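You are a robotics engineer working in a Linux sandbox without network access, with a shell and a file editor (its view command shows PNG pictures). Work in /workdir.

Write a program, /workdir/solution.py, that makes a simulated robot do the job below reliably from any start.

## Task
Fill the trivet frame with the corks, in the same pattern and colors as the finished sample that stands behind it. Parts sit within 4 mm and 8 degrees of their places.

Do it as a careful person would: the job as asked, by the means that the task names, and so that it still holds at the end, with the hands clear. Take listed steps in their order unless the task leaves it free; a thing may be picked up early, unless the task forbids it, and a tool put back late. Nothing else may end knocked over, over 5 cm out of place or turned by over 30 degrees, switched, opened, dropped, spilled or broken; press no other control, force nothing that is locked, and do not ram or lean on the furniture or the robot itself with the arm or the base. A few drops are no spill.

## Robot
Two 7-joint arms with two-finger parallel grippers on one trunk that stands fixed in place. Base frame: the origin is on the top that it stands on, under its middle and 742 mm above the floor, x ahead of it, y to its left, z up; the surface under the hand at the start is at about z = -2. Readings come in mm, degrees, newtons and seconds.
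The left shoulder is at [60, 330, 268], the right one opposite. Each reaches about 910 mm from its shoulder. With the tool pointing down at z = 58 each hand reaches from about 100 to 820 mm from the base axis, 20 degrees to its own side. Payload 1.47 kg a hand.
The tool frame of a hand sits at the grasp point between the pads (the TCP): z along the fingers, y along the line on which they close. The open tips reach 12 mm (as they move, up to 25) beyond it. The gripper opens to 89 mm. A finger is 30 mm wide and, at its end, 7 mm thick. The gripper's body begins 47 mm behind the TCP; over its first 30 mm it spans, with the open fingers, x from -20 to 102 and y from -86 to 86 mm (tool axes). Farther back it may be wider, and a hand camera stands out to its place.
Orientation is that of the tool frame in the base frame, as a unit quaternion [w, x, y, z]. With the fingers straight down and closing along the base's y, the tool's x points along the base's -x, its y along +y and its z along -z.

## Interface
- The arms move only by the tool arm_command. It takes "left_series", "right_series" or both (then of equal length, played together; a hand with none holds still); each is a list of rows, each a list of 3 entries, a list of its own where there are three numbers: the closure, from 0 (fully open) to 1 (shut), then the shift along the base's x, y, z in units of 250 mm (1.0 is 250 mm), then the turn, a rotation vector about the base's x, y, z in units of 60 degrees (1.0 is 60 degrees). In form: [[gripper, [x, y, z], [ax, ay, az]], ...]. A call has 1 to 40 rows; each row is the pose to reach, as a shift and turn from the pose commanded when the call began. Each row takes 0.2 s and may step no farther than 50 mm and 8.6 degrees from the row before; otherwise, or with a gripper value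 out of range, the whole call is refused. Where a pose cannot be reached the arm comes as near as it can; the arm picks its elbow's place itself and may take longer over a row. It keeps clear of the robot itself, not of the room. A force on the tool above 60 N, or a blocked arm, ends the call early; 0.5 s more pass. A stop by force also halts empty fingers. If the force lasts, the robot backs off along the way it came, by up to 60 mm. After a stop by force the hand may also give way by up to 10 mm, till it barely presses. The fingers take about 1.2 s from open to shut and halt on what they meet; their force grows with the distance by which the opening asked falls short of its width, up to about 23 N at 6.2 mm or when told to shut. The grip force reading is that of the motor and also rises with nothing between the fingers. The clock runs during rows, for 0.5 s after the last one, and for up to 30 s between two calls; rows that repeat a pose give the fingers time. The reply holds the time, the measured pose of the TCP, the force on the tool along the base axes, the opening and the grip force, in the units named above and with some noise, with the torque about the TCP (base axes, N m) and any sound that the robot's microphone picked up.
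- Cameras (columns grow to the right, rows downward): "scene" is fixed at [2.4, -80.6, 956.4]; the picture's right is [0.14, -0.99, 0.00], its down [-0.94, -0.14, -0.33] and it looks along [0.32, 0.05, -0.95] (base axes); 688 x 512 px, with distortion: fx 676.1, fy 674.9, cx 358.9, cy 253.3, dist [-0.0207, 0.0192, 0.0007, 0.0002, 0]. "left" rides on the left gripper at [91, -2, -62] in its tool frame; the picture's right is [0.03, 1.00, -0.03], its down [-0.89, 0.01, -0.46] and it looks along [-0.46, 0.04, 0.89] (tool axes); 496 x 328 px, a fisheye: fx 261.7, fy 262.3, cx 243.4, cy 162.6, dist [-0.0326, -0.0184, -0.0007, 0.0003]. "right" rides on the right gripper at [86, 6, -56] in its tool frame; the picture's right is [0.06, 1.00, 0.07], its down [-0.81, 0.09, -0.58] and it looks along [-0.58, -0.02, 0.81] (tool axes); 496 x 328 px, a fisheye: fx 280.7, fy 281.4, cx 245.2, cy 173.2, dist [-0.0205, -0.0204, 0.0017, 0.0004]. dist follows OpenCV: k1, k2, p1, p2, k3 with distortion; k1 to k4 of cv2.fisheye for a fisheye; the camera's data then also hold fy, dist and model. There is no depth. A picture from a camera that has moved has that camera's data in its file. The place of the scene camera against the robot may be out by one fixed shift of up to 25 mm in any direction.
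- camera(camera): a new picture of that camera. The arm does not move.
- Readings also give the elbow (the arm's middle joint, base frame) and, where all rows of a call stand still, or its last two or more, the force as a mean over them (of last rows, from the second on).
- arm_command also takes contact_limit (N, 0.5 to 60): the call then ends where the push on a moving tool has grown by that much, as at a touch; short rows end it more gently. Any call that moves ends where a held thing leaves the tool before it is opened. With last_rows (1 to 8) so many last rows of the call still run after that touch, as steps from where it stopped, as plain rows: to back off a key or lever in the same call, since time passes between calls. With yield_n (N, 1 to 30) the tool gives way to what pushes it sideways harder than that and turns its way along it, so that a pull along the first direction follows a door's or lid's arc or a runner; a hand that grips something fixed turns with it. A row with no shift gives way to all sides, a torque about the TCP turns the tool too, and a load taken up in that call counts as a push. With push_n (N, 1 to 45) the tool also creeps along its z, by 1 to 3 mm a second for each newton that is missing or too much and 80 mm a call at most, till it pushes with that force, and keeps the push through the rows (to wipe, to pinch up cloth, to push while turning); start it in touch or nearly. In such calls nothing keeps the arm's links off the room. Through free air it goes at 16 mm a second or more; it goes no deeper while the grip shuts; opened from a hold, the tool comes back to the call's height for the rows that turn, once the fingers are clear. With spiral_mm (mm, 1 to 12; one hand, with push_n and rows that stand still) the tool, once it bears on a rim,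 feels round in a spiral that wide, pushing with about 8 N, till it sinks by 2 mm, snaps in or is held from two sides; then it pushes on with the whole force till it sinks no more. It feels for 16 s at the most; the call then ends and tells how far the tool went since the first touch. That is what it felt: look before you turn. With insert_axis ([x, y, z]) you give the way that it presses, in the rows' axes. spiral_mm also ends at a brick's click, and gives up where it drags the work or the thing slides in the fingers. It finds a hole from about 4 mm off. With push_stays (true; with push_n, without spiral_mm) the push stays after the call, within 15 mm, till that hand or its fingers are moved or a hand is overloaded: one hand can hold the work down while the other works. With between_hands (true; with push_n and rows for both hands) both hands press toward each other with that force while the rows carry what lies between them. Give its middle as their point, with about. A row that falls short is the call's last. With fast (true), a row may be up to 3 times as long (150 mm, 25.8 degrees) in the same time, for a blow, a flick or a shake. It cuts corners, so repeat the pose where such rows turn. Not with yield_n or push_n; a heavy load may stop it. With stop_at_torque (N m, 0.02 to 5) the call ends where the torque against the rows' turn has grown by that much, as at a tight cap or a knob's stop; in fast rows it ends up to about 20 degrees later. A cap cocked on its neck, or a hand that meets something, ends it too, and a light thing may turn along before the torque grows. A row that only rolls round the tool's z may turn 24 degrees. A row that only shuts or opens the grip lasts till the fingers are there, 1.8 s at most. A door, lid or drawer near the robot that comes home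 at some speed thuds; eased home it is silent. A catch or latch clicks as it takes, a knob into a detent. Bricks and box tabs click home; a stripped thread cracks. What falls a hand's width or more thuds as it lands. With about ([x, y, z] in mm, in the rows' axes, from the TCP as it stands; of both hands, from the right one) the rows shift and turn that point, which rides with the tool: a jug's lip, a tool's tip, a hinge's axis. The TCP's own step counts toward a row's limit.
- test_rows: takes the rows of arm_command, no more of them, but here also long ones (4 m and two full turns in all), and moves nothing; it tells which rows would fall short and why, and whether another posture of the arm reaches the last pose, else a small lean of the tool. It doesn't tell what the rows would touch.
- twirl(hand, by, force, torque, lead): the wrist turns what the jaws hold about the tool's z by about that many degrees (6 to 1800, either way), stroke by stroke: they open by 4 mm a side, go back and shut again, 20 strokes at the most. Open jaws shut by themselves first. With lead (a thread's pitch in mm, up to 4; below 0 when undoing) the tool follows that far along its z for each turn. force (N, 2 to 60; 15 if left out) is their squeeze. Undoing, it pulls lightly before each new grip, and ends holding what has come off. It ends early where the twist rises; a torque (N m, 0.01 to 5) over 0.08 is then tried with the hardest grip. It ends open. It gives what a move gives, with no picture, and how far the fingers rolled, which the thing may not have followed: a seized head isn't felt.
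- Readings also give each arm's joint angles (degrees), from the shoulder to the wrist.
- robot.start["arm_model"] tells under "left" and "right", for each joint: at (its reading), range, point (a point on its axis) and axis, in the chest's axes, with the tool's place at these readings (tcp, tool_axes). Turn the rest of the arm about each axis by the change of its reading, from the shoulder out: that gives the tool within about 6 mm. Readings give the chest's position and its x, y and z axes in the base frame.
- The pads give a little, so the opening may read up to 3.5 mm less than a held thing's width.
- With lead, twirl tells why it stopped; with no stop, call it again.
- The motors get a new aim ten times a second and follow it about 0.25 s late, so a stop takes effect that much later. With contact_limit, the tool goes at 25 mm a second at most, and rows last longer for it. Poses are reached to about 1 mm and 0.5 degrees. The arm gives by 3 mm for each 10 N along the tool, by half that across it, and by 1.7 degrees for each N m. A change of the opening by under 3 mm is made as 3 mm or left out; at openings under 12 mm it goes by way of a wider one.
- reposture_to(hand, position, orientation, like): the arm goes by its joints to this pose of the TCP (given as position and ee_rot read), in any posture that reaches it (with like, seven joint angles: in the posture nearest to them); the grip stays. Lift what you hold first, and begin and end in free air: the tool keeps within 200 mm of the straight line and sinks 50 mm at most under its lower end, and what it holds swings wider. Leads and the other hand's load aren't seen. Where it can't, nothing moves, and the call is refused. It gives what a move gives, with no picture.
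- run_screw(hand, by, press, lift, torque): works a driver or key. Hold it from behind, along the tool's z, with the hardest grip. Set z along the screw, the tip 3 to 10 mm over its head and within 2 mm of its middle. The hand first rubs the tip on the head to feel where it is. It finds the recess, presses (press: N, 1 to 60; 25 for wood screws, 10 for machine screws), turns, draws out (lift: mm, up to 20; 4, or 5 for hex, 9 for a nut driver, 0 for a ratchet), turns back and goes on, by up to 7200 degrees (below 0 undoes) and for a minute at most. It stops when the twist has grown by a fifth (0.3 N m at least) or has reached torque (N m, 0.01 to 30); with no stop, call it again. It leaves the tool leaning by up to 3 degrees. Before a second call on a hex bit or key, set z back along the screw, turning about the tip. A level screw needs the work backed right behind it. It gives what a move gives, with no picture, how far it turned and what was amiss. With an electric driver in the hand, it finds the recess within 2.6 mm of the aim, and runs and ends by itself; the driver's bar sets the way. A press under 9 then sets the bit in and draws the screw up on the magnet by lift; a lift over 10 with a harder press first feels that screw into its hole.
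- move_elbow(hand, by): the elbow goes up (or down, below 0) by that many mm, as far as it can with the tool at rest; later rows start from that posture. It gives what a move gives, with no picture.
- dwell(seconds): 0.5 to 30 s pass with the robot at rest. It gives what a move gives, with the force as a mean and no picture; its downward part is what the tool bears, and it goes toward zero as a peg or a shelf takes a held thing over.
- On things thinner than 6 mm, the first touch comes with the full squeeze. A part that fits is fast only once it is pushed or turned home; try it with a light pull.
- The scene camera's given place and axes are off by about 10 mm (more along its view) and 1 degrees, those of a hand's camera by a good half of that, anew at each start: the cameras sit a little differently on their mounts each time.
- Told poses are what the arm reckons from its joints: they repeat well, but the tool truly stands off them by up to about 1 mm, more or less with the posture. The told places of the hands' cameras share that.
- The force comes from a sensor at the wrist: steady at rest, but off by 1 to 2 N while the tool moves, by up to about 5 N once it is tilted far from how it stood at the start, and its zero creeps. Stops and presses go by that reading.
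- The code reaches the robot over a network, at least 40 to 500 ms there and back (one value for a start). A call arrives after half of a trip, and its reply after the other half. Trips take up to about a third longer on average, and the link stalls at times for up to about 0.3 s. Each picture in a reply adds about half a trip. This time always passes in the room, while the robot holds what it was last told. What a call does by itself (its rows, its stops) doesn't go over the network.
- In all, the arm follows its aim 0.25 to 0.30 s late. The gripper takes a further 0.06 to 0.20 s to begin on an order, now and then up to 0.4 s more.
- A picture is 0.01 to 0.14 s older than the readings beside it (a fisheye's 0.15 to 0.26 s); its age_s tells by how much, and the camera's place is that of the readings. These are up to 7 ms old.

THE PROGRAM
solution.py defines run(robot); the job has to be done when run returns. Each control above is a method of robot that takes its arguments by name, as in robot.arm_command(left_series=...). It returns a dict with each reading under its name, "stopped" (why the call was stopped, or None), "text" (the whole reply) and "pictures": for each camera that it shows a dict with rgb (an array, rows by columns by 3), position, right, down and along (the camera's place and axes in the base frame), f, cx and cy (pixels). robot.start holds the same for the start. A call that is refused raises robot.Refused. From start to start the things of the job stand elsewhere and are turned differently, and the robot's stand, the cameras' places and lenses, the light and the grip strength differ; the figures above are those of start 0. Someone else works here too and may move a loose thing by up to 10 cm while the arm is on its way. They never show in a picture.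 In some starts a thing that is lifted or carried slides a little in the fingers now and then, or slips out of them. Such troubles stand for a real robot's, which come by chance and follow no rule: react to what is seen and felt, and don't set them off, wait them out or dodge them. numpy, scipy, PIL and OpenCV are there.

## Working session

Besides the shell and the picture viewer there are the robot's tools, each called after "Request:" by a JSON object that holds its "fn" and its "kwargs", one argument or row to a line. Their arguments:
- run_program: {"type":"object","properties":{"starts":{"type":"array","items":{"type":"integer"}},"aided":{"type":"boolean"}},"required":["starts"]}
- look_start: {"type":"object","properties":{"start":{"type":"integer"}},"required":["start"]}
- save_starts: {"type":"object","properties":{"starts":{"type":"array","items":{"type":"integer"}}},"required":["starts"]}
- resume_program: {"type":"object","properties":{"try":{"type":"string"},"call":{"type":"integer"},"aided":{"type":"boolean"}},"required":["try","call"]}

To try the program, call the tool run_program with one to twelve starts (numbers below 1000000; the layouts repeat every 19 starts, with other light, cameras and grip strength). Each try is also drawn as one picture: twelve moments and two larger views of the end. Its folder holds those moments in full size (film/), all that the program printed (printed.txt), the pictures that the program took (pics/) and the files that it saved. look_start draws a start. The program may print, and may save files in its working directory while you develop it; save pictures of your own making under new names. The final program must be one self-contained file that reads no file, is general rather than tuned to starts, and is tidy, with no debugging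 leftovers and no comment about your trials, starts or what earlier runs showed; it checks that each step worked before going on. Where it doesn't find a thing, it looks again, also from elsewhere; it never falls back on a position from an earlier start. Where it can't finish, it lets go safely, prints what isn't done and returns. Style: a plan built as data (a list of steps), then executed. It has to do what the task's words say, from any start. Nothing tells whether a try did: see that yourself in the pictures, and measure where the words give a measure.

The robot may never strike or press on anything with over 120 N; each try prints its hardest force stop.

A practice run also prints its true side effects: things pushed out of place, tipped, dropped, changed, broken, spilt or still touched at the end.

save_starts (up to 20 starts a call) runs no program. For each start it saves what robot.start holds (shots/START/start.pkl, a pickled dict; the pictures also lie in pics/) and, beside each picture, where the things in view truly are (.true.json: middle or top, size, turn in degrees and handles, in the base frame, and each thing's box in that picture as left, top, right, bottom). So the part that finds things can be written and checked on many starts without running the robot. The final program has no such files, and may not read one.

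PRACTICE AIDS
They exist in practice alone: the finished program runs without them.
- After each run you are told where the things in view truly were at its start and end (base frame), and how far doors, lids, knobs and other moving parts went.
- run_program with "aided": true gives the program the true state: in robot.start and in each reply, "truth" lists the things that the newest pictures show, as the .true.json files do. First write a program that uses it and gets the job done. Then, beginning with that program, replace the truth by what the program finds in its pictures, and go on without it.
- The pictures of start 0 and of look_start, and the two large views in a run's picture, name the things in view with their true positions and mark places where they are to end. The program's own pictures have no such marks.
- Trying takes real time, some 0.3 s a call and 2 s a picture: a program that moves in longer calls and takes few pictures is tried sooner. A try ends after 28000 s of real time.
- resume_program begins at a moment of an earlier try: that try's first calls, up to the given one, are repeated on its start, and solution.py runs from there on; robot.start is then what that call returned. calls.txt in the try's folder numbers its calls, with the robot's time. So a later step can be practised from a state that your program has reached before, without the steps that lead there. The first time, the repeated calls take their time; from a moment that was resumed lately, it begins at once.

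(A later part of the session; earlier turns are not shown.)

```bash
cd /workdir && ls dev dev/src runs && wc -l dev/src/*.py
```

```text
dev:
base.py
base2.py
build.sh
call.py
collect.py
corks.pkl
ed.py
elb.py
evalcork.py
fit0.py
h.py
insp.py
kin.py
learn.py
miss.py
mkset.py
pics.py
rec.py
rep.sh
set.pkl
showcork.py
src
src_v1
x1.py

dev/src:
a_base.py
b_arm.py
c_view.py
d_cork.py
e_frame.py
f_sample.py
g_cell.py
h_look.py
i_hand.py
j_job.py

runs:
002_start9
003_start0
004_start0
006_start0
007_start13
007_start16
007_start4
008_start0
008_start1
008_start10
008_start2
008_start3
008_start5
008_start6
008_start7
008_start8
008_start9
009_start1
009_start11
009_start12
009_start14
009_start15
009_start17
009_start18
010_start0
010_start10
011_start0
011_start10
012_start59
012_start60
012_start61
012_start68
012_start73
012_start74
013_start60
014_start69
014_start70
014_start72
014_start73
014_start74
014_start79
  119 dev/src/a_base.py
  185 dev/src/b_arm.py
  123 dev/src/c_view.py
  115 dev/src/d_cork.py
  161 dev/src/e_frame.py
   71 dev/src/f_sample.py
  153 dev/src/g_cell.py
  253 dev/src/h_look.py
  242 dev/src/i_hand.py
  160 dev/src/j_job.py
 1582 total
```

```bash
cd /workdir && cat dev/src/a_base.py dev/src/b_arm.py dev/src/c_view.py
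```

```text
"""Fill the trivet frame with corks in the pattern of the finished sample.

Lengths are in mm and angles in degrees, in the robot's base frame unless said otherwise.
Each cork is pinched by the upper part of its flat ends, so that the fingers stay above the
cell's walls while it is lowered between them.
"""
import itertools
import time
from collections import Counter, namedtuple
from contextlib import contextmanager
from dataclasses import dataclass, replace
from functools import cached_property, lru_cache

import cv2
import numpy as np
from scipy import ndimage
from scipy.optimize import least_squares
from scipy.spatial.distance import cdist
from scipy.spatial.transform import Rotation

# Proportions of the kit; their common scale is measured on the frame.
CORK_LENGTH, CORK_RADIUS, RING_OFFSET = 45.0, 11.0, 16.8
CELL, PITCH, FRAME_HALF = 46.3, 49.3, 84.45
FLOOR_HEIGHT, DIVIDER_HEIGHT, RIM_HEIGHT = 12.3, 9.0, 12.2
INNER_HALF = PITCH + CELL / 2
CELLS = list(itertools.product((-1, 0, 1), repeat=2))

X, Y, Z = np.eye(3)
FLAT = X + Y
Pose = namedtuple("Pose", "position rotation")


class Setback(Exception):
    """A move or a look did not give what was expected; another way may still work."""


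# ---------------------------------------------------------------- geometry

def turn(vector):
    """The rotation matrix of a rotation vector."""
    return cv2.Rodrigues(np.radians(np.asarray(vector, float)))[0]


def turn_between(start, end):
    return Rotation.from_matrix(end @ start.T).as_rotvec(degrees=True)


def unit(vectors):
    return vectors / (np.linalg.norm(vectors, axis=-1, keepdims=True) + 1e-12)


def distance(a, b):
    return float(np.linalg.norm(a - b))


def heading(vector):
    return float(np.degrees(np.arctan2(vector[1], vector[0])))


def angle_between(axis, other):
    """The angle between two lines."""
    return float(np.degrees(np.arccos(min(1.0, abs(axis @ other)))))


def wrap(angle, period=360.0):
    return (angle + period / 2) % period - period / 2


def lattice(xs, ys, zs=0.0):
    """All points with these coordinates, indexed by x, y and (if there are several) z."""
    points = np.stack(np.meshgrid(xs, ys, zs, indexing="ij"), axis=-1).astype(float)
    return points[:, :, 0] if np.isscalar(zs) else points


def pointing_down(yaw, lean=0.0):
    """Fingers down with the camera on the side of yaw, then leant about the closing line."""
    return turn(yaw * Z) @ np.diag([1.0, -1.0, -1.0]) @ turn(lean * Y)


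def placed(pose, points):
    return np.asarray(points, float) @ pose.rotation.T + pose.position


def seen_from(pose, points):
    return (points - pose.position) @ pose.rotation


def shifted(pose, shift):
    return Pose(pose.position + shift, pose.rotation)


def backed(pose, by):
    return shifted(pose, -by * pose.rotation[:, 2])


def apart(a, b):
    """How unlike two poses are, a degree counting as a millimetre."""
    return distance(a.position, b.position) + float(np.linalg.norm(turn_between(a.rotation, b.rotation)))


def line(start, end, step=30.0):
    """The poses on the straight way from start (left out) to end."""
    shift, spin = end.position - start.position, turn_between(start.rotation, end.rotation)
    count = int(np.ceil(max(np.linalg.norm(shift) / step, np.linalg.norm(spin) / 8.0, 1.0)))
    return [Pose(start.position + part * shift, turn(part * spin) @ start.rotation)
            for part in np.arange(1, count + 1) / count]


def robust_fit(misses, start, stiffness, spread, rounds=3):
    """Gauss-Newton that discounts misses beyond spread; stiffness ties each value to zero."""
    values = np.array(start, float)
    for _ in range(rounds):
        miss = misses(values)
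        slope = np.array([misses(values + 0.01 * step) - miss for step in np.eye(len(values))]) / 0.01
        weighted = slope / (1 + (miss / spread) ** 2)
        values -= np.linalg.solve(weighted @ slope.T + np.diag(stiffness), weighted @ miss + stiffness * values)
    return values


# ---------------------------------------------------------------- arms

FULL_OPENING = 88.8
FINGER_PARTS = [(15, 7, 0), (9, 12, 7), (10, 24, 36)]  # half width, thickness, distance from the tip
LOWEST_ELBOW = 375.0
FARTHEST_BACK, FARTHEST_OUT = -45.0, 105.0  # of the upper arm and the elbow: walls may stand close by
DIRECTIONS = np.array([turn(yaw * Z) @ X for yaw in range(0, 360, 15)])


def tip_reach(opening):
    """How far the fingertips stand beyond the TCP; they swing on an arc."""
    return float(np.interp(opening, [0, 22, 44, 60, 75, 89], [24.3, 25.0, 23.7, 21.1, 17.2, 12.3]))


def hand_outline(opening):
    """Points on the knuckles, body, camera and wrist, in the tool frame."""
    half = opening / 2
    side = [(0, half + 22, -20), (0, 86, -55), (38, 50, -65), (-38, 50, -65),
            (75, 20, -60), (102, 20, -47), (125, 20, -78), (40, 40, -250), (-40, 40, -250)]
    return np.vstack([side, np.multiply(side, (1, -1, 1))])


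def finger_clearance(pose, narrow, wide, points):
    """How far these points stay from the fingers while they move between two openings."""
    local = seen_from(pose, points)
    across, along, beyond = np.abs(local[:, 0]), np.abs(local[:, 1]), local[:, 2] - tip_reach(narrow)
    gaps = [np.max([across - width, narrow / 2 - along, along - wide / 2 - thickness, beyond + start], axis=0)
            for width, thickness, start in FINGER_PARTS]
    return float(np.min(gaps, initial=20.0))


class Arm:
    """One arm: its kinematics, the pose last asked of it and its latest readings."""

    def __init__(self, robot, side, fence):
        self.robot, self.side, self.fence = robot, side, fence
        model, chest = robot.start["arm_model"][side], np.array(robot.start["chest position"])
        self.model_joints, self.limits = np.array(model["at"]), np.array(model["range"])
        self.limits[1, 0] = FARTHEST_BACK
        self.pivots, self.axes = np.array(model["point"]) + chest, np.array(model["axis"])
        self.model_pose = Pose(np.array(model["tcp"]) + chest, np.array(model["tool_axes"]).T)
        self.shoulder = self.pivots[0]
        self.mount = np.zeros(6)
        self.opening = FULL_OPENING
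        self.read(robot.start)
        self.aim = self.pose

    def read(self, reply):
        rotation = Rotation.from_quat(reply[f"{self.side}_ee_rot"], scalar_first=True).as_matrix()
        self.pose = Pose(np.array(reply[f"{self.side}_position"]), rotation)
        self.joints = np.array(reply[f"{self.side}_joint angles"])
        self.width = reply[f"{self.side}_width"]

    def forward(self, joints):
        """The tool's pose, its Jacobian and the elbow's place at these joint angles."""
        rotation, shift, pivots, axes = np.eye(3), np.zeros(3), [], []
        for pivot, axis, angle in zip(self.pivots, self.axes, joints - self.model_joints):
            pivots.append(rotation @ pivot + shift)
            axes.append(rotation @ axis)
            rotation = rotation @ turn(axis * angle)
            shift = pivots[-1] - rotation @ pivot
        pose = Pose(rotation @ self.model_pose.position + shift, rotation @ self.model_pose.rotation)
        axes = np.array(axes)
        jacobian = np.hstack([np.radians(np.cross(axes, pose.position - pivots)), 4 * axes]).T
        return pose, jacobian, pivots[3]

    def miss(self, joints, goal):
        pose = self.forward(joints)[0]
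        return np.r_[pose.position - goal.position, 4 * turn_between(goal.rotation, pose.rotation)]

    def elbow_room(self, joints):
        """How much farther the elbow may go down or outward."""
        pose, _, elbow = self.forward(joints)
        free = np.max([DIRECTIONS @ self.shoulder + FARTHEST_OUT, DIRECTIONS @ pose.position, self.fence + 30], axis=0)
        outward = DIRECTIONS[:, 1] * np.sign(self.shoulder[1]) > 0.8
        return min(elbow[2] - LOWEST_ELBOW, *(free - DIRECTIONS @ elbow)[outward])

    def posture(self, goal):
        """Elbow-up joint angles for a pose, well inside the joints' ranges, or None."""
        sense, bearing = np.sign(self.axes[0, 2]), heading(goal.position - self.shoulder)
        roll = sense * wrap(bearing - heading(goal.rotation[:, 0]))
        natural = np.array([sense * bearing, -10, 0, 140, 0, 40, roll])
        pull = np.array([6, 2, 20, 2, 10, 2, 10]) * 1e-3
        margin = np.array([20, 7, 20, 8, 20, 20, 15])
        low, high = self.limits[:, 0] + margin, self.limits[:, 1] - margin
        joints = least_squares(lambda q: np.r_[self.miss(q, goal), pull * (q - natural)],
                               np.clip(natural, low + 1, high - 1),
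                               lambda q: np.vstack([self.forward(q)[1], np.diag(pull)]),
                               bounds=(low, high), max_nfev=40, ftol=1e-3).x
        easy = joints[3] > 35 and abs(joints[4]) < 40 and joints[5] > 14 and self.elbow_room(joints) > 0
        return joints if easy and np.linalg.norm(self.miss(joints, goal)) < 1 else None

    def follow(self, joints, path):
        """The joint angles after following a path with the least joint motion, or None at a limit."""
        for goal in path:
            for _ in range(3):
                jacobian, miss = self.forward(joints)[1], self.miss(joints, goal)
                step = -np.linalg.pinv(jacobian) @ miss
                if abs(joints[6] + step[6]) > max(abs(joints[6]), self.limits[6, 1] - 15):
                    step = np.r_[-np.linalg.pinv(jacobian[:, :6]) @ miss, 0.0]
                joints = joints + step
            inside = (joints > self.limits[:, 0] + 2).all() and (joints < self.limits[:, 1] - 2).all()
            if not inside or self.elbow_room(joints) < -20 or np.linalg.norm(self.miss(joints, goal)) > 1:
                return None
        return joints

    def arc(self, first, last, lag=1):
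        """The poses between two postures; with lag over 1 the wrist rolls late, under 1 early."""
        parts = np.linspace(0, 1, 3 + int(np.max(np.abs(last - first) / (3, 3, 7, 3, 7, 7, 7))))[1:-1]
        return [self.forward(first + (last - first) * part ** np.array([1, 1, 1, 1, 1, 1, lag]))[0] for part in parts]

    def can_go(self, start, end):
        joints = self.posture(start)
        return joints is not None and self.follow(joints, line(start, end)) is not None

    def command(self, path, **options):
        """Send one call's rows; tells why it was stopped, if it was."""
        closure = float(np.clip(1 - self.opening / FULL_OPENING, 0, 1))
        rows = [[closure, ((pose.position - self.aim.position) / 250).tolist(),
                 (turn_between(self.aim.rotation, pose.rotation) / 60).tolist()] for pose in path]
        return self.call(self.robot.arm_command, **{f"{self.side}_series": rows}, **options)

    def call(self, control, **arguments):
        try:
            reply = control(**arguments)
        except self.robot.Refused as refusal:
            raise Setback(f"the {self.side} arm: {refusal}") from refusal
        self.read(reply)
        return reply["stopped"]

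    def play(self, path, guard=None):
        """Follow a path row by row. True if it ran to its end, False if it was stopped."""
        while path:
            part = list(itertools.takewhile(
                lambda pose: np.linalg.norm(turn_between(self.aim.rotation, pose.rotation)) < 160, path[:40]))
            stopped = self.command(part, **({"contact_limit": guard} if guard else {}))
            way, path, self.aim = [self.aim] + part, path[len(part):], part[-1]
            if stopped:
                passed = [pose for a, b in zip(way, way[1:]) for pose in [a] + line(a, b, 0.2)]
                self.aim = min(passed, key=lambda pose: distance(pose.position, self.pose.position))
                if "measured" in stopped or not self.is_at_aim():
                    self.aim = self.pose
                return False
            if not self.is_at_aim():
                self.aim = self.pose
                raise Setback(f"the {self.side} arm fell short of its aim")
        return True

    def is_at_aim(self):
        return (distance(self.aim.position, self.pose.position) < 3
                and np.linalg.norm(turn_between(self.aim.rotation, self.pose.rotation)) < 2)

    def move(self, goal, step=20.0, guard=None):
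        """Go straight to a pose; with guard, stop at a touch of that force."""
        if self.follow(self.joints, line(self.aim, goal)) is None:
            raise Setback(f"the {self.side} arm cannot go straight there")
        return self.play(line(self.aim, goal, step), guard)

    def wipe(self, goal, force):
        """Go slowly to a pose while pressing on what lies under the fingertips."""
        self.command([self.aim] * 3 + line(self.aim, goal, 1.5), push_n=force)
        self.aim = self.pose

    def swing(self, goal, joints):
        """Go to a pose by the joints, ending in this posture."""
        orientation = Rotation.from_matrix(goal.rotation).as_quat(scalar_first=True)
        self.call(self.robot.reposture_to, hand=self.side, position=goal.position.tolist(),
                  orientation=orientation.tolist(), like=joints.tolist())
        self.aim = goal
        if not self.is_at_aim():
            self.aim = self.pose
        return self.aim is goal

    def set_fingers(self, opening):
        if opening != self.opening:
            self.opening = opening
            self.play([self.aim])

    def look(self):
        """A picture from the hand's camera, taken once the arm has come to rest."""
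        time.sleep(0.3)
        picture = self.robot.camera(camera=self.side)["pictures"][self.side]
        return View(picture, self.mount, self.pose, self.width)


# ---------------------------------------------------------------- pictures

PROFILE_STEP = 0.25
WARM, STAINED = 0.2, 0.08


def warmth(rgb):
    """High on wood and cork, near zero on the table and the cells' floor, in light and shade."""
    return (rgb[..., 0] - rgb[..., 2]) / (rgb[..., 0] + rgb[..., 2] + 12)


def staining(rgb):
    """Positive on a wine-stained cork, about zero or less on everything else in the kit."""
    return (rgb[..., 0] + 2 * rgb[..., 2] - 3 * rgb[..., 1]) / (rgb.sum(-1) + 18)


def kit_coloured(rgb):
    return (warmth(rgb) > WARM) | (staining(rgb) > STAINED)


def sample(image, pixels):
    flat = pixels.reshape(len(pixels), -1, 2).astype(np.float32)
    values = cv2.remap(image, flat, None, cv2.INTER_CUBIC, borderMode=cv2.BORDER_REPLICATE)
    return values.reshape(pixels.shape[:-1] + image.shape[2:])


class View:
    """A picture with its camera; mount corrects the camera's told place and axes."""

    def __init__(self, picture, mount=np.zeros(6), tool=None, opening=FULL_OPENING):
        self.picture, self.tool, self.opening = picture, tool, opening
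        self.rgb = np.asarray(picture["rgb"], np.float32)
        told = Pose(np.array(picture["position"]),
                    np.array([picture["right"], picture["down"], picture["along"]]).T)
        self.camera = Pose(placed(told, mount[:3]), told.rotation @ turn(mount[3:]))

    def project(self, points):
        local = seen_from(self.camera, points)
        flat = local[..., :2] / np.maximum(local[..., 2:], 1.0)
        radius = np.linalg.norm(flat, axis=-1, keepdims=True) + 1e-9
        k = self.picture.get("dist", np.zeros(5))
        if self.picture.get("model") == "fisheye":
            angle = np.arctan(radius)
            flat = flat * angle / radius * np.polyval([k[3], k[2], k[1], k[0], 1], np.minimum(angle, 1.3) ** 2)
        else:
            flat = flat * np.polyval([k[4], k[1], k[0], 1], np.minimum(radius, 1.0) ** 2)
        focal = self.picture["f"], self.picture.get("fy", self.picture["f"])
        return flat * focal + (self.picture["cx"], self.picture["cy"])

    def ground(self, height):
        """A lattice of points at this height, about three pixels apart in the picture."""
        angles = lattice(np.arange(-1.0, 1.0, 0.011), np.arange(-0.66, 0.66, 0.011))
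        radius = np.linalg.norm(angles, axis=-1, keepdims=True)
        rays = (angles * np.sinc(radius / np.pi) + np.cos(radius) * Z) @ self.camera.rotation.T
        return self.camera.position + rays * (height - self.camera.position[2]) / np.minimum(rays[..., 2:], -0.01)

    @cached_property
    def usable(self):
        """The pixels that show the room rather than the fingers or the lens's black corners."""
        regions = ndimage.label(cv2.blur(self.rgb, (3, 3)).max(-1) < 9)[0]
        corners = regions[::regions.shape[0] - 1, ::regions.shape[1] - 1]
        hidden = np.isin(regions, corners[corners > 0]).astype(np.uint8)
        if self.tool is not None:
            half, tip = self.opening / 2, tip_reach(self.opening)
            for side, (width, thickness, end) in itertools.product((-1, 1), FINGER_PARTS):
                box = lattice([-width, width], [side * half, side * (half + thickness)], [tip - end, tip - 60])
                self.fill(hidden, placed(self.tool, box), 1)
        return ndimage.binary_erosion(hidden == 0, iterations=3).astype(np.uint8)

    @lru_cache(maxsize=8)
    def strokes(self, blur):
        """Each pixel's dark line and edge, both as vectors at twice the angle of their normals."""
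        if blur:
            return cv2.GaussianBlur(self.strokes(0.0), (0, 0), blur)
        logs = cv2.GaussianBlur(np.log(self.rgb + 15), (0, 0), 0.7) * np.float32((0.7, 0.7, 0.4))
        down, right = np.gradient(logs, axis=(0, 1))
        edge = ((right + 1j * down) ** 2).sum(-1)
        red = logs[..., 0]
        depth = cv2.morphologyEx(red, cv2.MORPH_BLACKHAT, np.ones((5, 5), np.uint8))
        bend = cv2.Sobel(red, -1, 2, 0) - cv2.Sobel(red, -1, 0, 2) + 2j * cv2.Sobel(red, -1, 1, 1)
        slope = np.sqrt(np.abs(edge))
        fields = [self.usable * size * np.exp(1j * np.angle(field))
                  for size, field in ((np.log1p(depth / 0.03), bend), (2.2 * slope / (slope + 0.05), edge))]
        return np.dstack([part for field in fields for part in (field.real, field.imag)]).astype(np.float32)

    def fill(self, image, points, value):
        pixels = np.round(self.project(points.reshape(-1, 3))).astype(np.int32)
        cv2.fillConvexPoly(image, cv2.convexHull(pixels), value)

    def shows(self, points, corks=()):
        """Which points lie in the picture, and not behind the fingers or these corks."""
        usable = self.usable.copy()
        for cork in corks:
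            self.fill(usable, cork.surface(1.5), 0)
        pixels = np.clip(np.round(self.project(points)), 0, np.array(usable.shape[::-1]) - 1).astype(int)
        return usable[pixels[..., 1], pixels[..., 0]] > 0

    def colours(self, points):
        return np.maximum(sample(self.rgb, self.project(points)), 0)

    def profiles(self, points, tangents, reach):
        """Colours across edges: the edges' pixels, their normals, the offsets and the colours there."""
        pixels = self.project(points)
        along = unit(self.project(points + 0.5 * tangents) - pixels)
        normals = along[:, ::-1] * (1, -1)
        offsets = np.arange(-reach - 2.5, reach + 2.6, PROFILE_STEP)
        across = pixels[:, None] + offsets[:, None] * normals[:, None]
        colours = np.mean([sample(self.rgb, across + shift * along[:, None]) for shift in (-1, 0, 1)], axis=0)
        return pixels, normals, offsets, np.maximum(colours, 0)


def derivative(profiles, order=1, blur=0.7):
    return ndimage.gaussian_filter1d(profiles - profiles.mean(1, keepdims=True), blur / PROFILE_STEP,
                                     axis=1, order=order, mode="nearest") / PROFILE_STEP ** order


def strongest(response, offsets, reach):
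    """Offset and height of each profile's best peak within reach; nearer peaks are preferred."""
    peaks = (response >= ndimage.maximum_filter1d(response, 3, axis=1)) & (np.abs(offsets) <= reach)
    best = np.argmax(response * peaks * (1 - 0.5 * (offsets / reach) ** 2), axis=1)
    return offsets[best], (response * peaks)[np.arange(len(best)), best]
```

```bash
cd /workdir && cat dev/src/d_cork.py dev/src/e_frame.py dev/src/f_sample.py
```

```text
# ---------------------------------------------------------------- corks

LIKELY, CERTAIN = 5.0, 6.2


@dataclass(eq=False)
class Cork:
    position: np.ndarray
    axis: np.ndarray
    scale: float
    stained: bool = False
    likeness: float = 0.0

    def surface(self, grow=0.0):
        side = unit(np.cross(self.axis, Z if abs(self.axis[2]) < 0.9 else X))
        angles = np.radians(np.arange(0, 360, 15))[:, None]
        ring = (CORK_RADIUS * self.scale + grow) * (np.cos(angles) * side + np.sin(angles) * np.cross(side, self.axis))
        return (self.spine(CORK_LENGTH / 2 * self.scale + grow)[:, None] + ring).reshape(-1, 3)

    def spine(self, half):
        return self.position + np.linspace(-half, half, 13)[:, None] * self.axis

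    def overlaps(self, other):
        return cdist(self.spine(14 * self.scale), other.spine(14 * other.scale)).min() < 16 * self.scale

    def echoes(self, other, eye):
        """Whether this is just the other cork again, taken to be nearer or farther as seen from eye."""
        aside = np.linalg.norm(np.cross(other.position - eye, unit(self.position - eye)))
        return aside < 10 * self.scale and angle_between(self.axis, other.axis) < 30


def cork_strokes(eye, positions, axes, scale, count):
    """Points along the two rings, sides and ends of corks and over their bodies, as seen from eye."""
    steps, ones = np.linspace(-1, 1, count), np.ones(count)
    strokes = [[(sign * RING_OFFSET * ones, np.arcsin(0.96 * steps), CORK_RADIUS * ones),
                (19 * steps, sign * 1.51 * ones, CORK_RADIUS * ones),
                (sign * (CORK_LENGTH / 2 - 0.3) * ones, steps, (CORK_RADIUS - 1.5) * ones),
                (sign * (CORK_LENGTH / 2 - 0.3) * ones, steps + np.pi, (CORK_RADIUS - 1.0) * ones),
                (13 * steps, sign * 0.55 * steps, CORK_RADIUS * ones)] for sign in (-1, 1)]
    along, angle, radius = np.transpose(strokes, (2, 1, 0, 3)).reshape(3, -1, count)
    local = scale * np.stack([along, radius * np.cos(angle), radius * np.sin(angle)], axis=-1)
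    sides = unit(np.cross(axes, eye - positions))
    return positions[:, None, None] + local @ np.stack([axes, np.cross(sides, axes), sides], axis=1)[:, None]


def cork_likeness(view, positions, axes, scale, blur=0.0, count=13):
    """How well the picture shows two dark rings, an outline and an even body for each of these corks."""
    pixels = view.project(cork_strokes(view.camera.position, positions, axes, scale, count))
    seen = sample(view.strokes(blur), pixels)
    x, y = np.moveaxis(unit(np.gradient(pixels, axis=2)), -1, 0)
    doubled = np.stack([y * y - x * x, -2 * x * y], axis=-1)
    rings = (seen[:, :2, :, :2] * doubled[:, :2]).sum(-1).mean(-1)
    sides, near, far = np.split((seen[:, 2:8, :, 2:] * doubled[:, 2:8]).sum(-1).mean(-1), 3, axis=1)
    body = np.linalg.norm(seen[:, 8:, :, 2:], axis=-1).mean((1, 2))
    return (1.2 * rings.sum(1) + 0.5 * rings.min(1) + 0.7 * sides.sum(1) + 0.5 * sides.min(1)
            + 0.7 * np.maximum(near, far).sum(1) - 2.0 * body)


def fit_cork(views, guess, freedom=(2.5, 2.5, 6.0, 10.0, 7.0)):
    """The likeliest cork near a guess; freedom is in mm along, across and in depth, then turn and tilt."""
    side = unit(np.cross(Z if abs(guess.axis[2]) < 0.9 else X, guess.axis))
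    shifts = np.array([guess.axis, side, unit(sum(view.camera.position - guess.position for view in views))])
    turns = np.radians([side, np.cross(guess.axis, side)])
    random = np.random.default_rng(0)
    mean, spread = np.zeros(5), 0.4 * np.eye(5)
    for blur in [1.0] * 3 + [0.0] * 6:
        tries = random.multivariate_normal(mean, spread, 200)
        positions = guess.position + (tries * freedom)[:, :3] @ shifts
        axes = unit(guess.axis + (tries * freedom)[:, 3:] @ turns)
        likeness = np.mean([cork_likeness(view, positions, axes, guess.scale, blur) for view in views], axis=0)
        best = np.argsort(0.08 * (tries ** 2).sum(1) - likeness)[:20]
        spread = (tries[best] - mean).T @ (tries[best] - mean) / len(best)
        mean = tries[best].mean(0)
    cork = Cork(positions[best].mean(0), unit(axes[best].mean(0)), guess.scale)
    colour = np.median([view.colours(cork.spine(12.0)) for view in views], axis=(0, 1))
    cork.stained = bool(staining(colour) > STAINED)
    cork.likeness = float(likeness[best[0]] + cork.stained) if kit_coloured(colour) else 0.0
    return cork


def find_corks(view, height, scale, wanted):
    """The corks whose middles lie at about this height, at places that pass the test wanted."""
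    places = view.ground(height)
    possible = kit_coloured(view.colours(places)) & view.shows(places) & wanted(places)
    possible &= np.linalg.norm(places - view.camera.position, axis=-1) < 1.8 * (view.camera.position[2] - height)
    if not possible.any():
        return []
    axes = [turn(yaw * Z) @ X for yaw in range(0, 180, 12)]
    likeness = np.zeros(possible.shape + (len(axes),))
    for index, axis in enumerate(axes):
        likeness[possible, index] = cork_likeness(view, places[possible], np.tile(axis, (possible.sum(), 1)), scale, 1.5, 5)
    peaks = np.argwhere((likeness == ndimage.maximum_filter(likeness, 3, mode="wrap")) & (likeness > 1.0))
    peaks = sorted(peaks, key=lambda peak: -likeness[tuple(peak)])[:50]
    return distinct([fit_cork([view], Cork(places[i, j], axes[k], scale)) for i, j, k in peaks], [view])


def stands_out(view, cork):
    """Whether much of what lies round a cork is of another colour."""
    around = cork.scale * DIRECTIONS[:, :2] @ [31 * cork.axis, 21 * np.cross(Z, cork.axis)]
    colours = view.colours(cork.position + around)
    return np.mean(staining(colours) > STAINED if cork.stained else kit_coloured(colours)) < 0.6


def distinct(corks, views):
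    """The likely ones of these corks; of several in one place or line of sight, the likeliest."""
    def same(cork, other):
        return cork.overlaps(other) or all(cork.echoes(other, view.camera.position) for view in views)

    kept = []
    for cork in sorted(corks, key=lambda cork: -cork.likeness):
        if cork.likeness > LIKELY and not any(same(cork, other) for other in kept):
            kept.append(cork)
    return kept


# ---------------------------------------------------------------- the frame

Slot = namedtuple("Slot", "cell half stained along_y")


@dataclass(eq=False)
class Frame:
    """The trivet frame: its pose is that of the middle of its floor."""
    position: np.ndarray
    rotation: np.ndarray
    scale: float
    support: float = 0.0

    @property
    def yaw(self):
        return heading(self.rotation[:, 0])

    @property
    def table(self):
        return self.position[2] - FLOOR_HEIGHT * self.scale

    def at(self, points):
        """Where points given in the kit's proportions lie."""
        return placed(self, self.scale * np.asarray(points, float))

    def covers(self, points, grow=0.0):
        return np.abs(seen_from(self, points)[..., :2]).max(-1) < FRAME_HALF * self.scale + grow

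    def top(self, points):
        """The height of the frame under these points; -inf beside it."""
        local = np.abs(seen_from(self, points)[..., :2]) / self.scale
        on_divider = (np.abs(local - PITCH / 2) < (PITCH - CELL) / 2).any(-1)
        height = np.select([local.max(-1) > FRAME_HALF, local.max(-1) > INNER_HALF, on_divider],
                           [-np.inf, RIM_HEIGHT, DIVIDER_HEIGHT], 0.0)
        return self.position[2] + self.scale * height

    def cork_in(self, slot):
        """A cork as it is to lie in this slot."""
        along, across = (Y, X) if slot.along_y else (X, Y)
        middle = PITCH * np.append(slot.cell, 0) + CORK_RADIUS * (slot.half * across + Z)
        return Cork(self.at(middle), self.rotation @ along, self.scale, slot.stained)

    def borders(self, eye):
        """Points where wood borders on floor or table as seen from eye, and the ways into the wood."""
        eye = seen_from(self, eye) / self.scale
        points, inward = [], []
        for out in (X, Y, -X, -Y):
            along = np.cross(Z, out)
            outer_height = RIM_HEIGHT if eye @ out < FRAME_HALF else 0.0
            for place in np.linspace(-0.92, 0.92, 24):
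                points.append(FRAME_HALF * (out + place * along) + outer_height * Z)
                inward.append(-out)
            for (row, column), place in itertools.product(CELLS, np.linspace(-0.36, 0.36, 6)):
                wall = row * PITCH + CELL / 2
                height = 0.0 if eye @ out < wall else RIM_HEIGHT if row == 1 else DIVIDER_HEIGHT
                points.append(wall * out + (column * PITCH + place * CELL) * along + height * Z)
                inward.append(out)
        return self.at(points), np.array(inward) @ self.rotation.T


def fit_frame(view, guess, filled=(), corks=(), stiffness=(0, 0, 0, 100, 100, 0)):
    """Draw a guess of the frame onto its edges; support tells what share of them was found.

    The corks in the filled slots and the other corks hide edges; stiffness ties the pose to the guess."""
    def moved(change):
        return replace(guess, position=guess.position + change[:3], rotation=turn(change[3:]) @ turn(guess.yaw * Z))

    change = np.zeros(6)
    for reach in (7, 4, 2, 1.5):
        frame = moved(change)
        points, inward = frame.borders(view.camera.position)
        beside = points - 1.5 * inward
        rays = view.camera.position - beside
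        steps = beside[:, None] + np.arange(1.0, 14.0)[:, None] * (rays / rays[:, 2:])[:, None]
        visible = view.shows(beside, [*map(frame.cork_in, filled), *corks]) & (frame.top(steps) < steps[..., 2]).all(1)
        if visible.sum() < 20:
            return replace(guess, support=0.0)
        points, inward = points[visible], inward[visible]
        pixels, normals, offsets, colours = view.profiles(points, np.cross(inward, Z), reach)
        rise = derivative(warmth(colours))
        contrast = np.linalg.norm(derivative(colours) * (0.3, 0.5, 1.0), axis=-1)
        offset, strength = strongest((rise if reach > 2 else contrast) * (rise > 0.015), offsets, reach)
        found = strength > 0
        local, targets = seen_from(frame, points[found]), (pixels + offset[:, None] * normals)[found]

        def misses(change):
            return ((view.project(placed(moved(change), local)) - targets) * normals[found]).sum(1)

        change = robust_fit(misses, change, np.add(stiffness, 0.01), reach / 4)
    found[found] = np.abs(misses(change)) < 0.9
    crosswise = np.abs(inward @ frame.rotation[:, 0]) > 0.5
    support = min(found[group].sum() / max(group.sum(), 10) for group in (crosswise, ~crosswise))
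    return replace(moved(change), support=support)


def spot_frame(view, around, span, scales, yaw=0.0, filled=()):
    """Rough guesses of the frame near a place, best first; filled lists the slots that hold corks."""
    size = 2.5
    steps = np.arange(-span - 100, span + 100, size)
    ground = around + lattice(steps, steps, DIVIDER_HEIGHT)
    warm = cv2.GaussianBlur(np.clip(warmth(view.rgb), 0, 0.6), (0, 0), 0.8)
    warm = cv2.GaussianBlur(sample(warm, view.project(ground)) * view.shows(ground), (0, 0), 1.0)
    warm += np.indices(warm.shape).sum(0) % 2 * np.float32(0.06)
    patch = lattice(np.arange(-39, 40) * size, np.arange(-39, 40) * size)
    best, guesses = [], []
    options = list(itertools.product(yaw + np.arange(-45, 45, 3.0), scales))
    for yaw, scale in options:
        local = (patch @ turn(yaw * Z))[..., :2] / scale
        wood = np.abs(local).max(-1) < FRAME_HALF
        template = wood.astype(np.float32)
        for cell in CELLS:
            inside = np.abs(local - np.multiply(cell, PITCH)).max(-1) < CELL / 2 - 1
            template[inside] = 0.15 + 0.3 * sum(slot.cell == cell for slot in filled)
        best.append(cv2.matchTemplate(warm, cv2.GaussianBlur(template, (0, 0), 1.0), cv2.TM_CCOEFF_NORMED))
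    match, choice = np.max(best, axis=0), np.argmax(best, axis=0)
    for i, j in zip(*np.nonzero((match == ndimage.maximum_filter(match, 15)) & (match > 0.35))):
        yaw, scale = options[choice[i, j]]
        guesses.append(Frame(ground[i + 39, j + 39] - DIVIDER_HEIGHT * Z, turn(yaw * Z), scale, float(match[i, j])))
    return sorted(guesses, key=lambda frame: -frame.support)[:3]


def turned_like(frame, yaw):
    """The same square frame, described with the quarter turn that brings it nearest to yaw."""
    return replace(frame, rotation=frame.rotation @ turn(90 * round(wrap(yaw - frame.yaw) / 90) * Z))


def solve_mount(views, frames):
    """The camera's mount error and the frame that make sightings from several poses agree.

    Returns the mount, the frame and the largest disagreement that is left."""
    def misses(values):
        rows = []
        for view, frame in zip(views, frames):
            camera = View(view.picture, values[:6]).camera
            position = placed(camera, seen_from(view.camera, frame.position) * values[10] / frame.scale)
            rotation = camera.rotation @ view.camera.rotation.T @ frame.rotation
            rows.append(np.r_[position - values[6:9], 2.5 * turn_between(turn(values[9] * Z), rotation)])
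        return np.array(rows)

    start = np.r_[np.zeros(6), frames[0].position, frames[0].yaw, frames[0].scale]
    values = least_squares(lambda v: np.r_[misses(v).ravel(), 0.06 * v[:3], 0.5 * v[3:6]], start, x_scale="jac").x
    return values[:6], Frame(values[6:9], turn(values[9] * Z), values[10], 1.0), np.abs(misses(values)).max()


def long_rail_evidence(view, frame):
    """For each corner in sight, how much more its joint looks as if the long rails ran along x."""
    evidence = []
    for signs in itertools.product((-1, 1), repeat=2):
        darkness = []
        for along, across in ((X, Y), (Y, X)):
            seam = INNER_HALF * across + (INNER_HALF + np.linspace(3, 9, 5))[:, None] * along
            points = frame.at(seam * (*signs, 0) + RIM_HEIGHT * Z)
            if view.shows(points).all():
                _, _, offsets, colours = view.profiles(points, frame.rotation @ along, 1.0)
                ridge = derivative(np.log(colours[..., 0] + 12), 2).mean(0)
                darkness.append(ridge[np.abs(offsets) <= 1].max())
        if len(darkness) == 2:
            evidence.append(darkness[0] - darkness[1])
    return evidence


# ---------------------------------------------------------------- the sample

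SAMPLE_SLOPE, SAMPLE_MIDDLE = 60.0, 120.0


@dataclass
class Sample:
    """The finished trivet on its stand; x runs up its face and y along the rail it stands on.

    pattern tells for each cell whether its corks are stained and whether they lie along y."""
    position: np.ndarray
    yaw: float
    scale: float
    pattern: dict = None

    def at(self, points):
        face = Pose(self.position, turn(self.yaw * Z) @ turn(-SAMPLE_SLOPE * Y))
        return placed(face, self.scale * points)

    def top(self, points, grow=0.0):
        """The height of the sample and its stand under these points; -inf beside them."""
        local, grow = (points - self.position) @ turn(self.yaw * Z) / self.scale, grow / self.scale
        depth, side = local[..., 0], np.abs(local[..., 1])
        height = np.interp(depth + grow, [-45, 40], [-75, 78])
        over = (side < FRAME_HALF + grow) & (depth > -58 - grow) & (depth < 115 + grow)
        return np.where(over, self.position[2] + self.scale * height, -np.inf)


def read_sample(view, frame):
    """Find the sample behind the frame; its pattern stays None unless every cell reads clearly."""
    smooth = cv2.GaussianBlur(view.rgb, (0, 0), 1.5)
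    stained = np.clip((staining(smooth) - 0.05) / 0.15, 0, 1)
    plain = np.clip((warmth(smooth) - 0.12) / 0.12, 0, 1) * (1 - stained)
    kinds = np.where(view.usable[..., None] > 0, np.dstack([stained, plain]), np.float32(0.4))
    middles = PITCH * np.pad(CELLS, ((0, 0), (0, 1)))
    inside = (middles[:, None, None] + lattice([-18, 0, 18], [-18, 0, 18])).reshape(-1, 3)
    rim = np.array([(INNER_HALF + 4) * out + place * np.cross(Z, out)
                    for out in (X, Y, -X, -Y) for place in np.linspace(-66, 66, 9)])

    def match(places, yaw):
        points = places[:, None] + Sample(np.zeros(3), yaw, frame.scale).at(np.vstack([inside, rim]))
        seen = sample(kinds, view.project(points))
        cells = seen[:, :len(inside)].reshape(len(places), 9, -1, 2).mean(2)
        return (cells * (2.0, 1.0)).max(-1).sum(-1) + 3 * seen[:, len(inside):, 1].mean(1)

    height = frame.table + SAMPLE_MIDDLE * frame.scale
    places = lattice(frame.position[0] + np.arange(130, 440, 7), frame.position[1] + np.arange(-280, 280, 7), height)
    places, yaws = places.reshape(-1, 3), np.arange(-50, 51, 10.0)
    matches = np.array([match(places, yaw) for yaw in yaws])
    yaw, place = np.unravel_index(matches.argmax(), matches.shape)
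    position, yaw = places[place], yaws[yaw]
    for step in (3.0, 2.0, 1.0):
        places = position + step * lattice(*[np.arange(-2, 3)] * 3).reshape(-1, 3)
        yaws = yaw + step * np.arange(-2, 3)
        matches = np.array([match(places, yaw) for yaw in yaws]) - 1e-3 * (places[:, 2] - height) ** 2
        yaw, place = np.unravel_index(matches.argmax(), matches.shape)
        position, yaw = places[place], yaws[yaw]

    found = Sample(position, yaw, frame.scale)
    steps = np.arange(-14, 15, 2.0)
    points = found.at(middles[:, None, None] + lattice(steps, steps))
    shares = sample(kinds, view.project(points)).mean((1, 2))
    brightness = np.log(view.colours(points)[..., 0] + 12)
    grooves = np.array([profile[:, np.abs(steps) > 7].mean(1) - profile[:, np.abs(steps) < 5].min(1)
                        for profile in (brightness.mean(2), brightness.mean(1))])
    if shares.max(1).min() > 0.7 and np.abs(grooves[0] - grooves[1]).min() > 0.05:
        found.pattern = {cell: (bool(share[0] > share[1]), bool(groove[0] > groove[1]))
                         for cell, share, groove in zip(CELLS, shares, grooves.T)}
    return found
```

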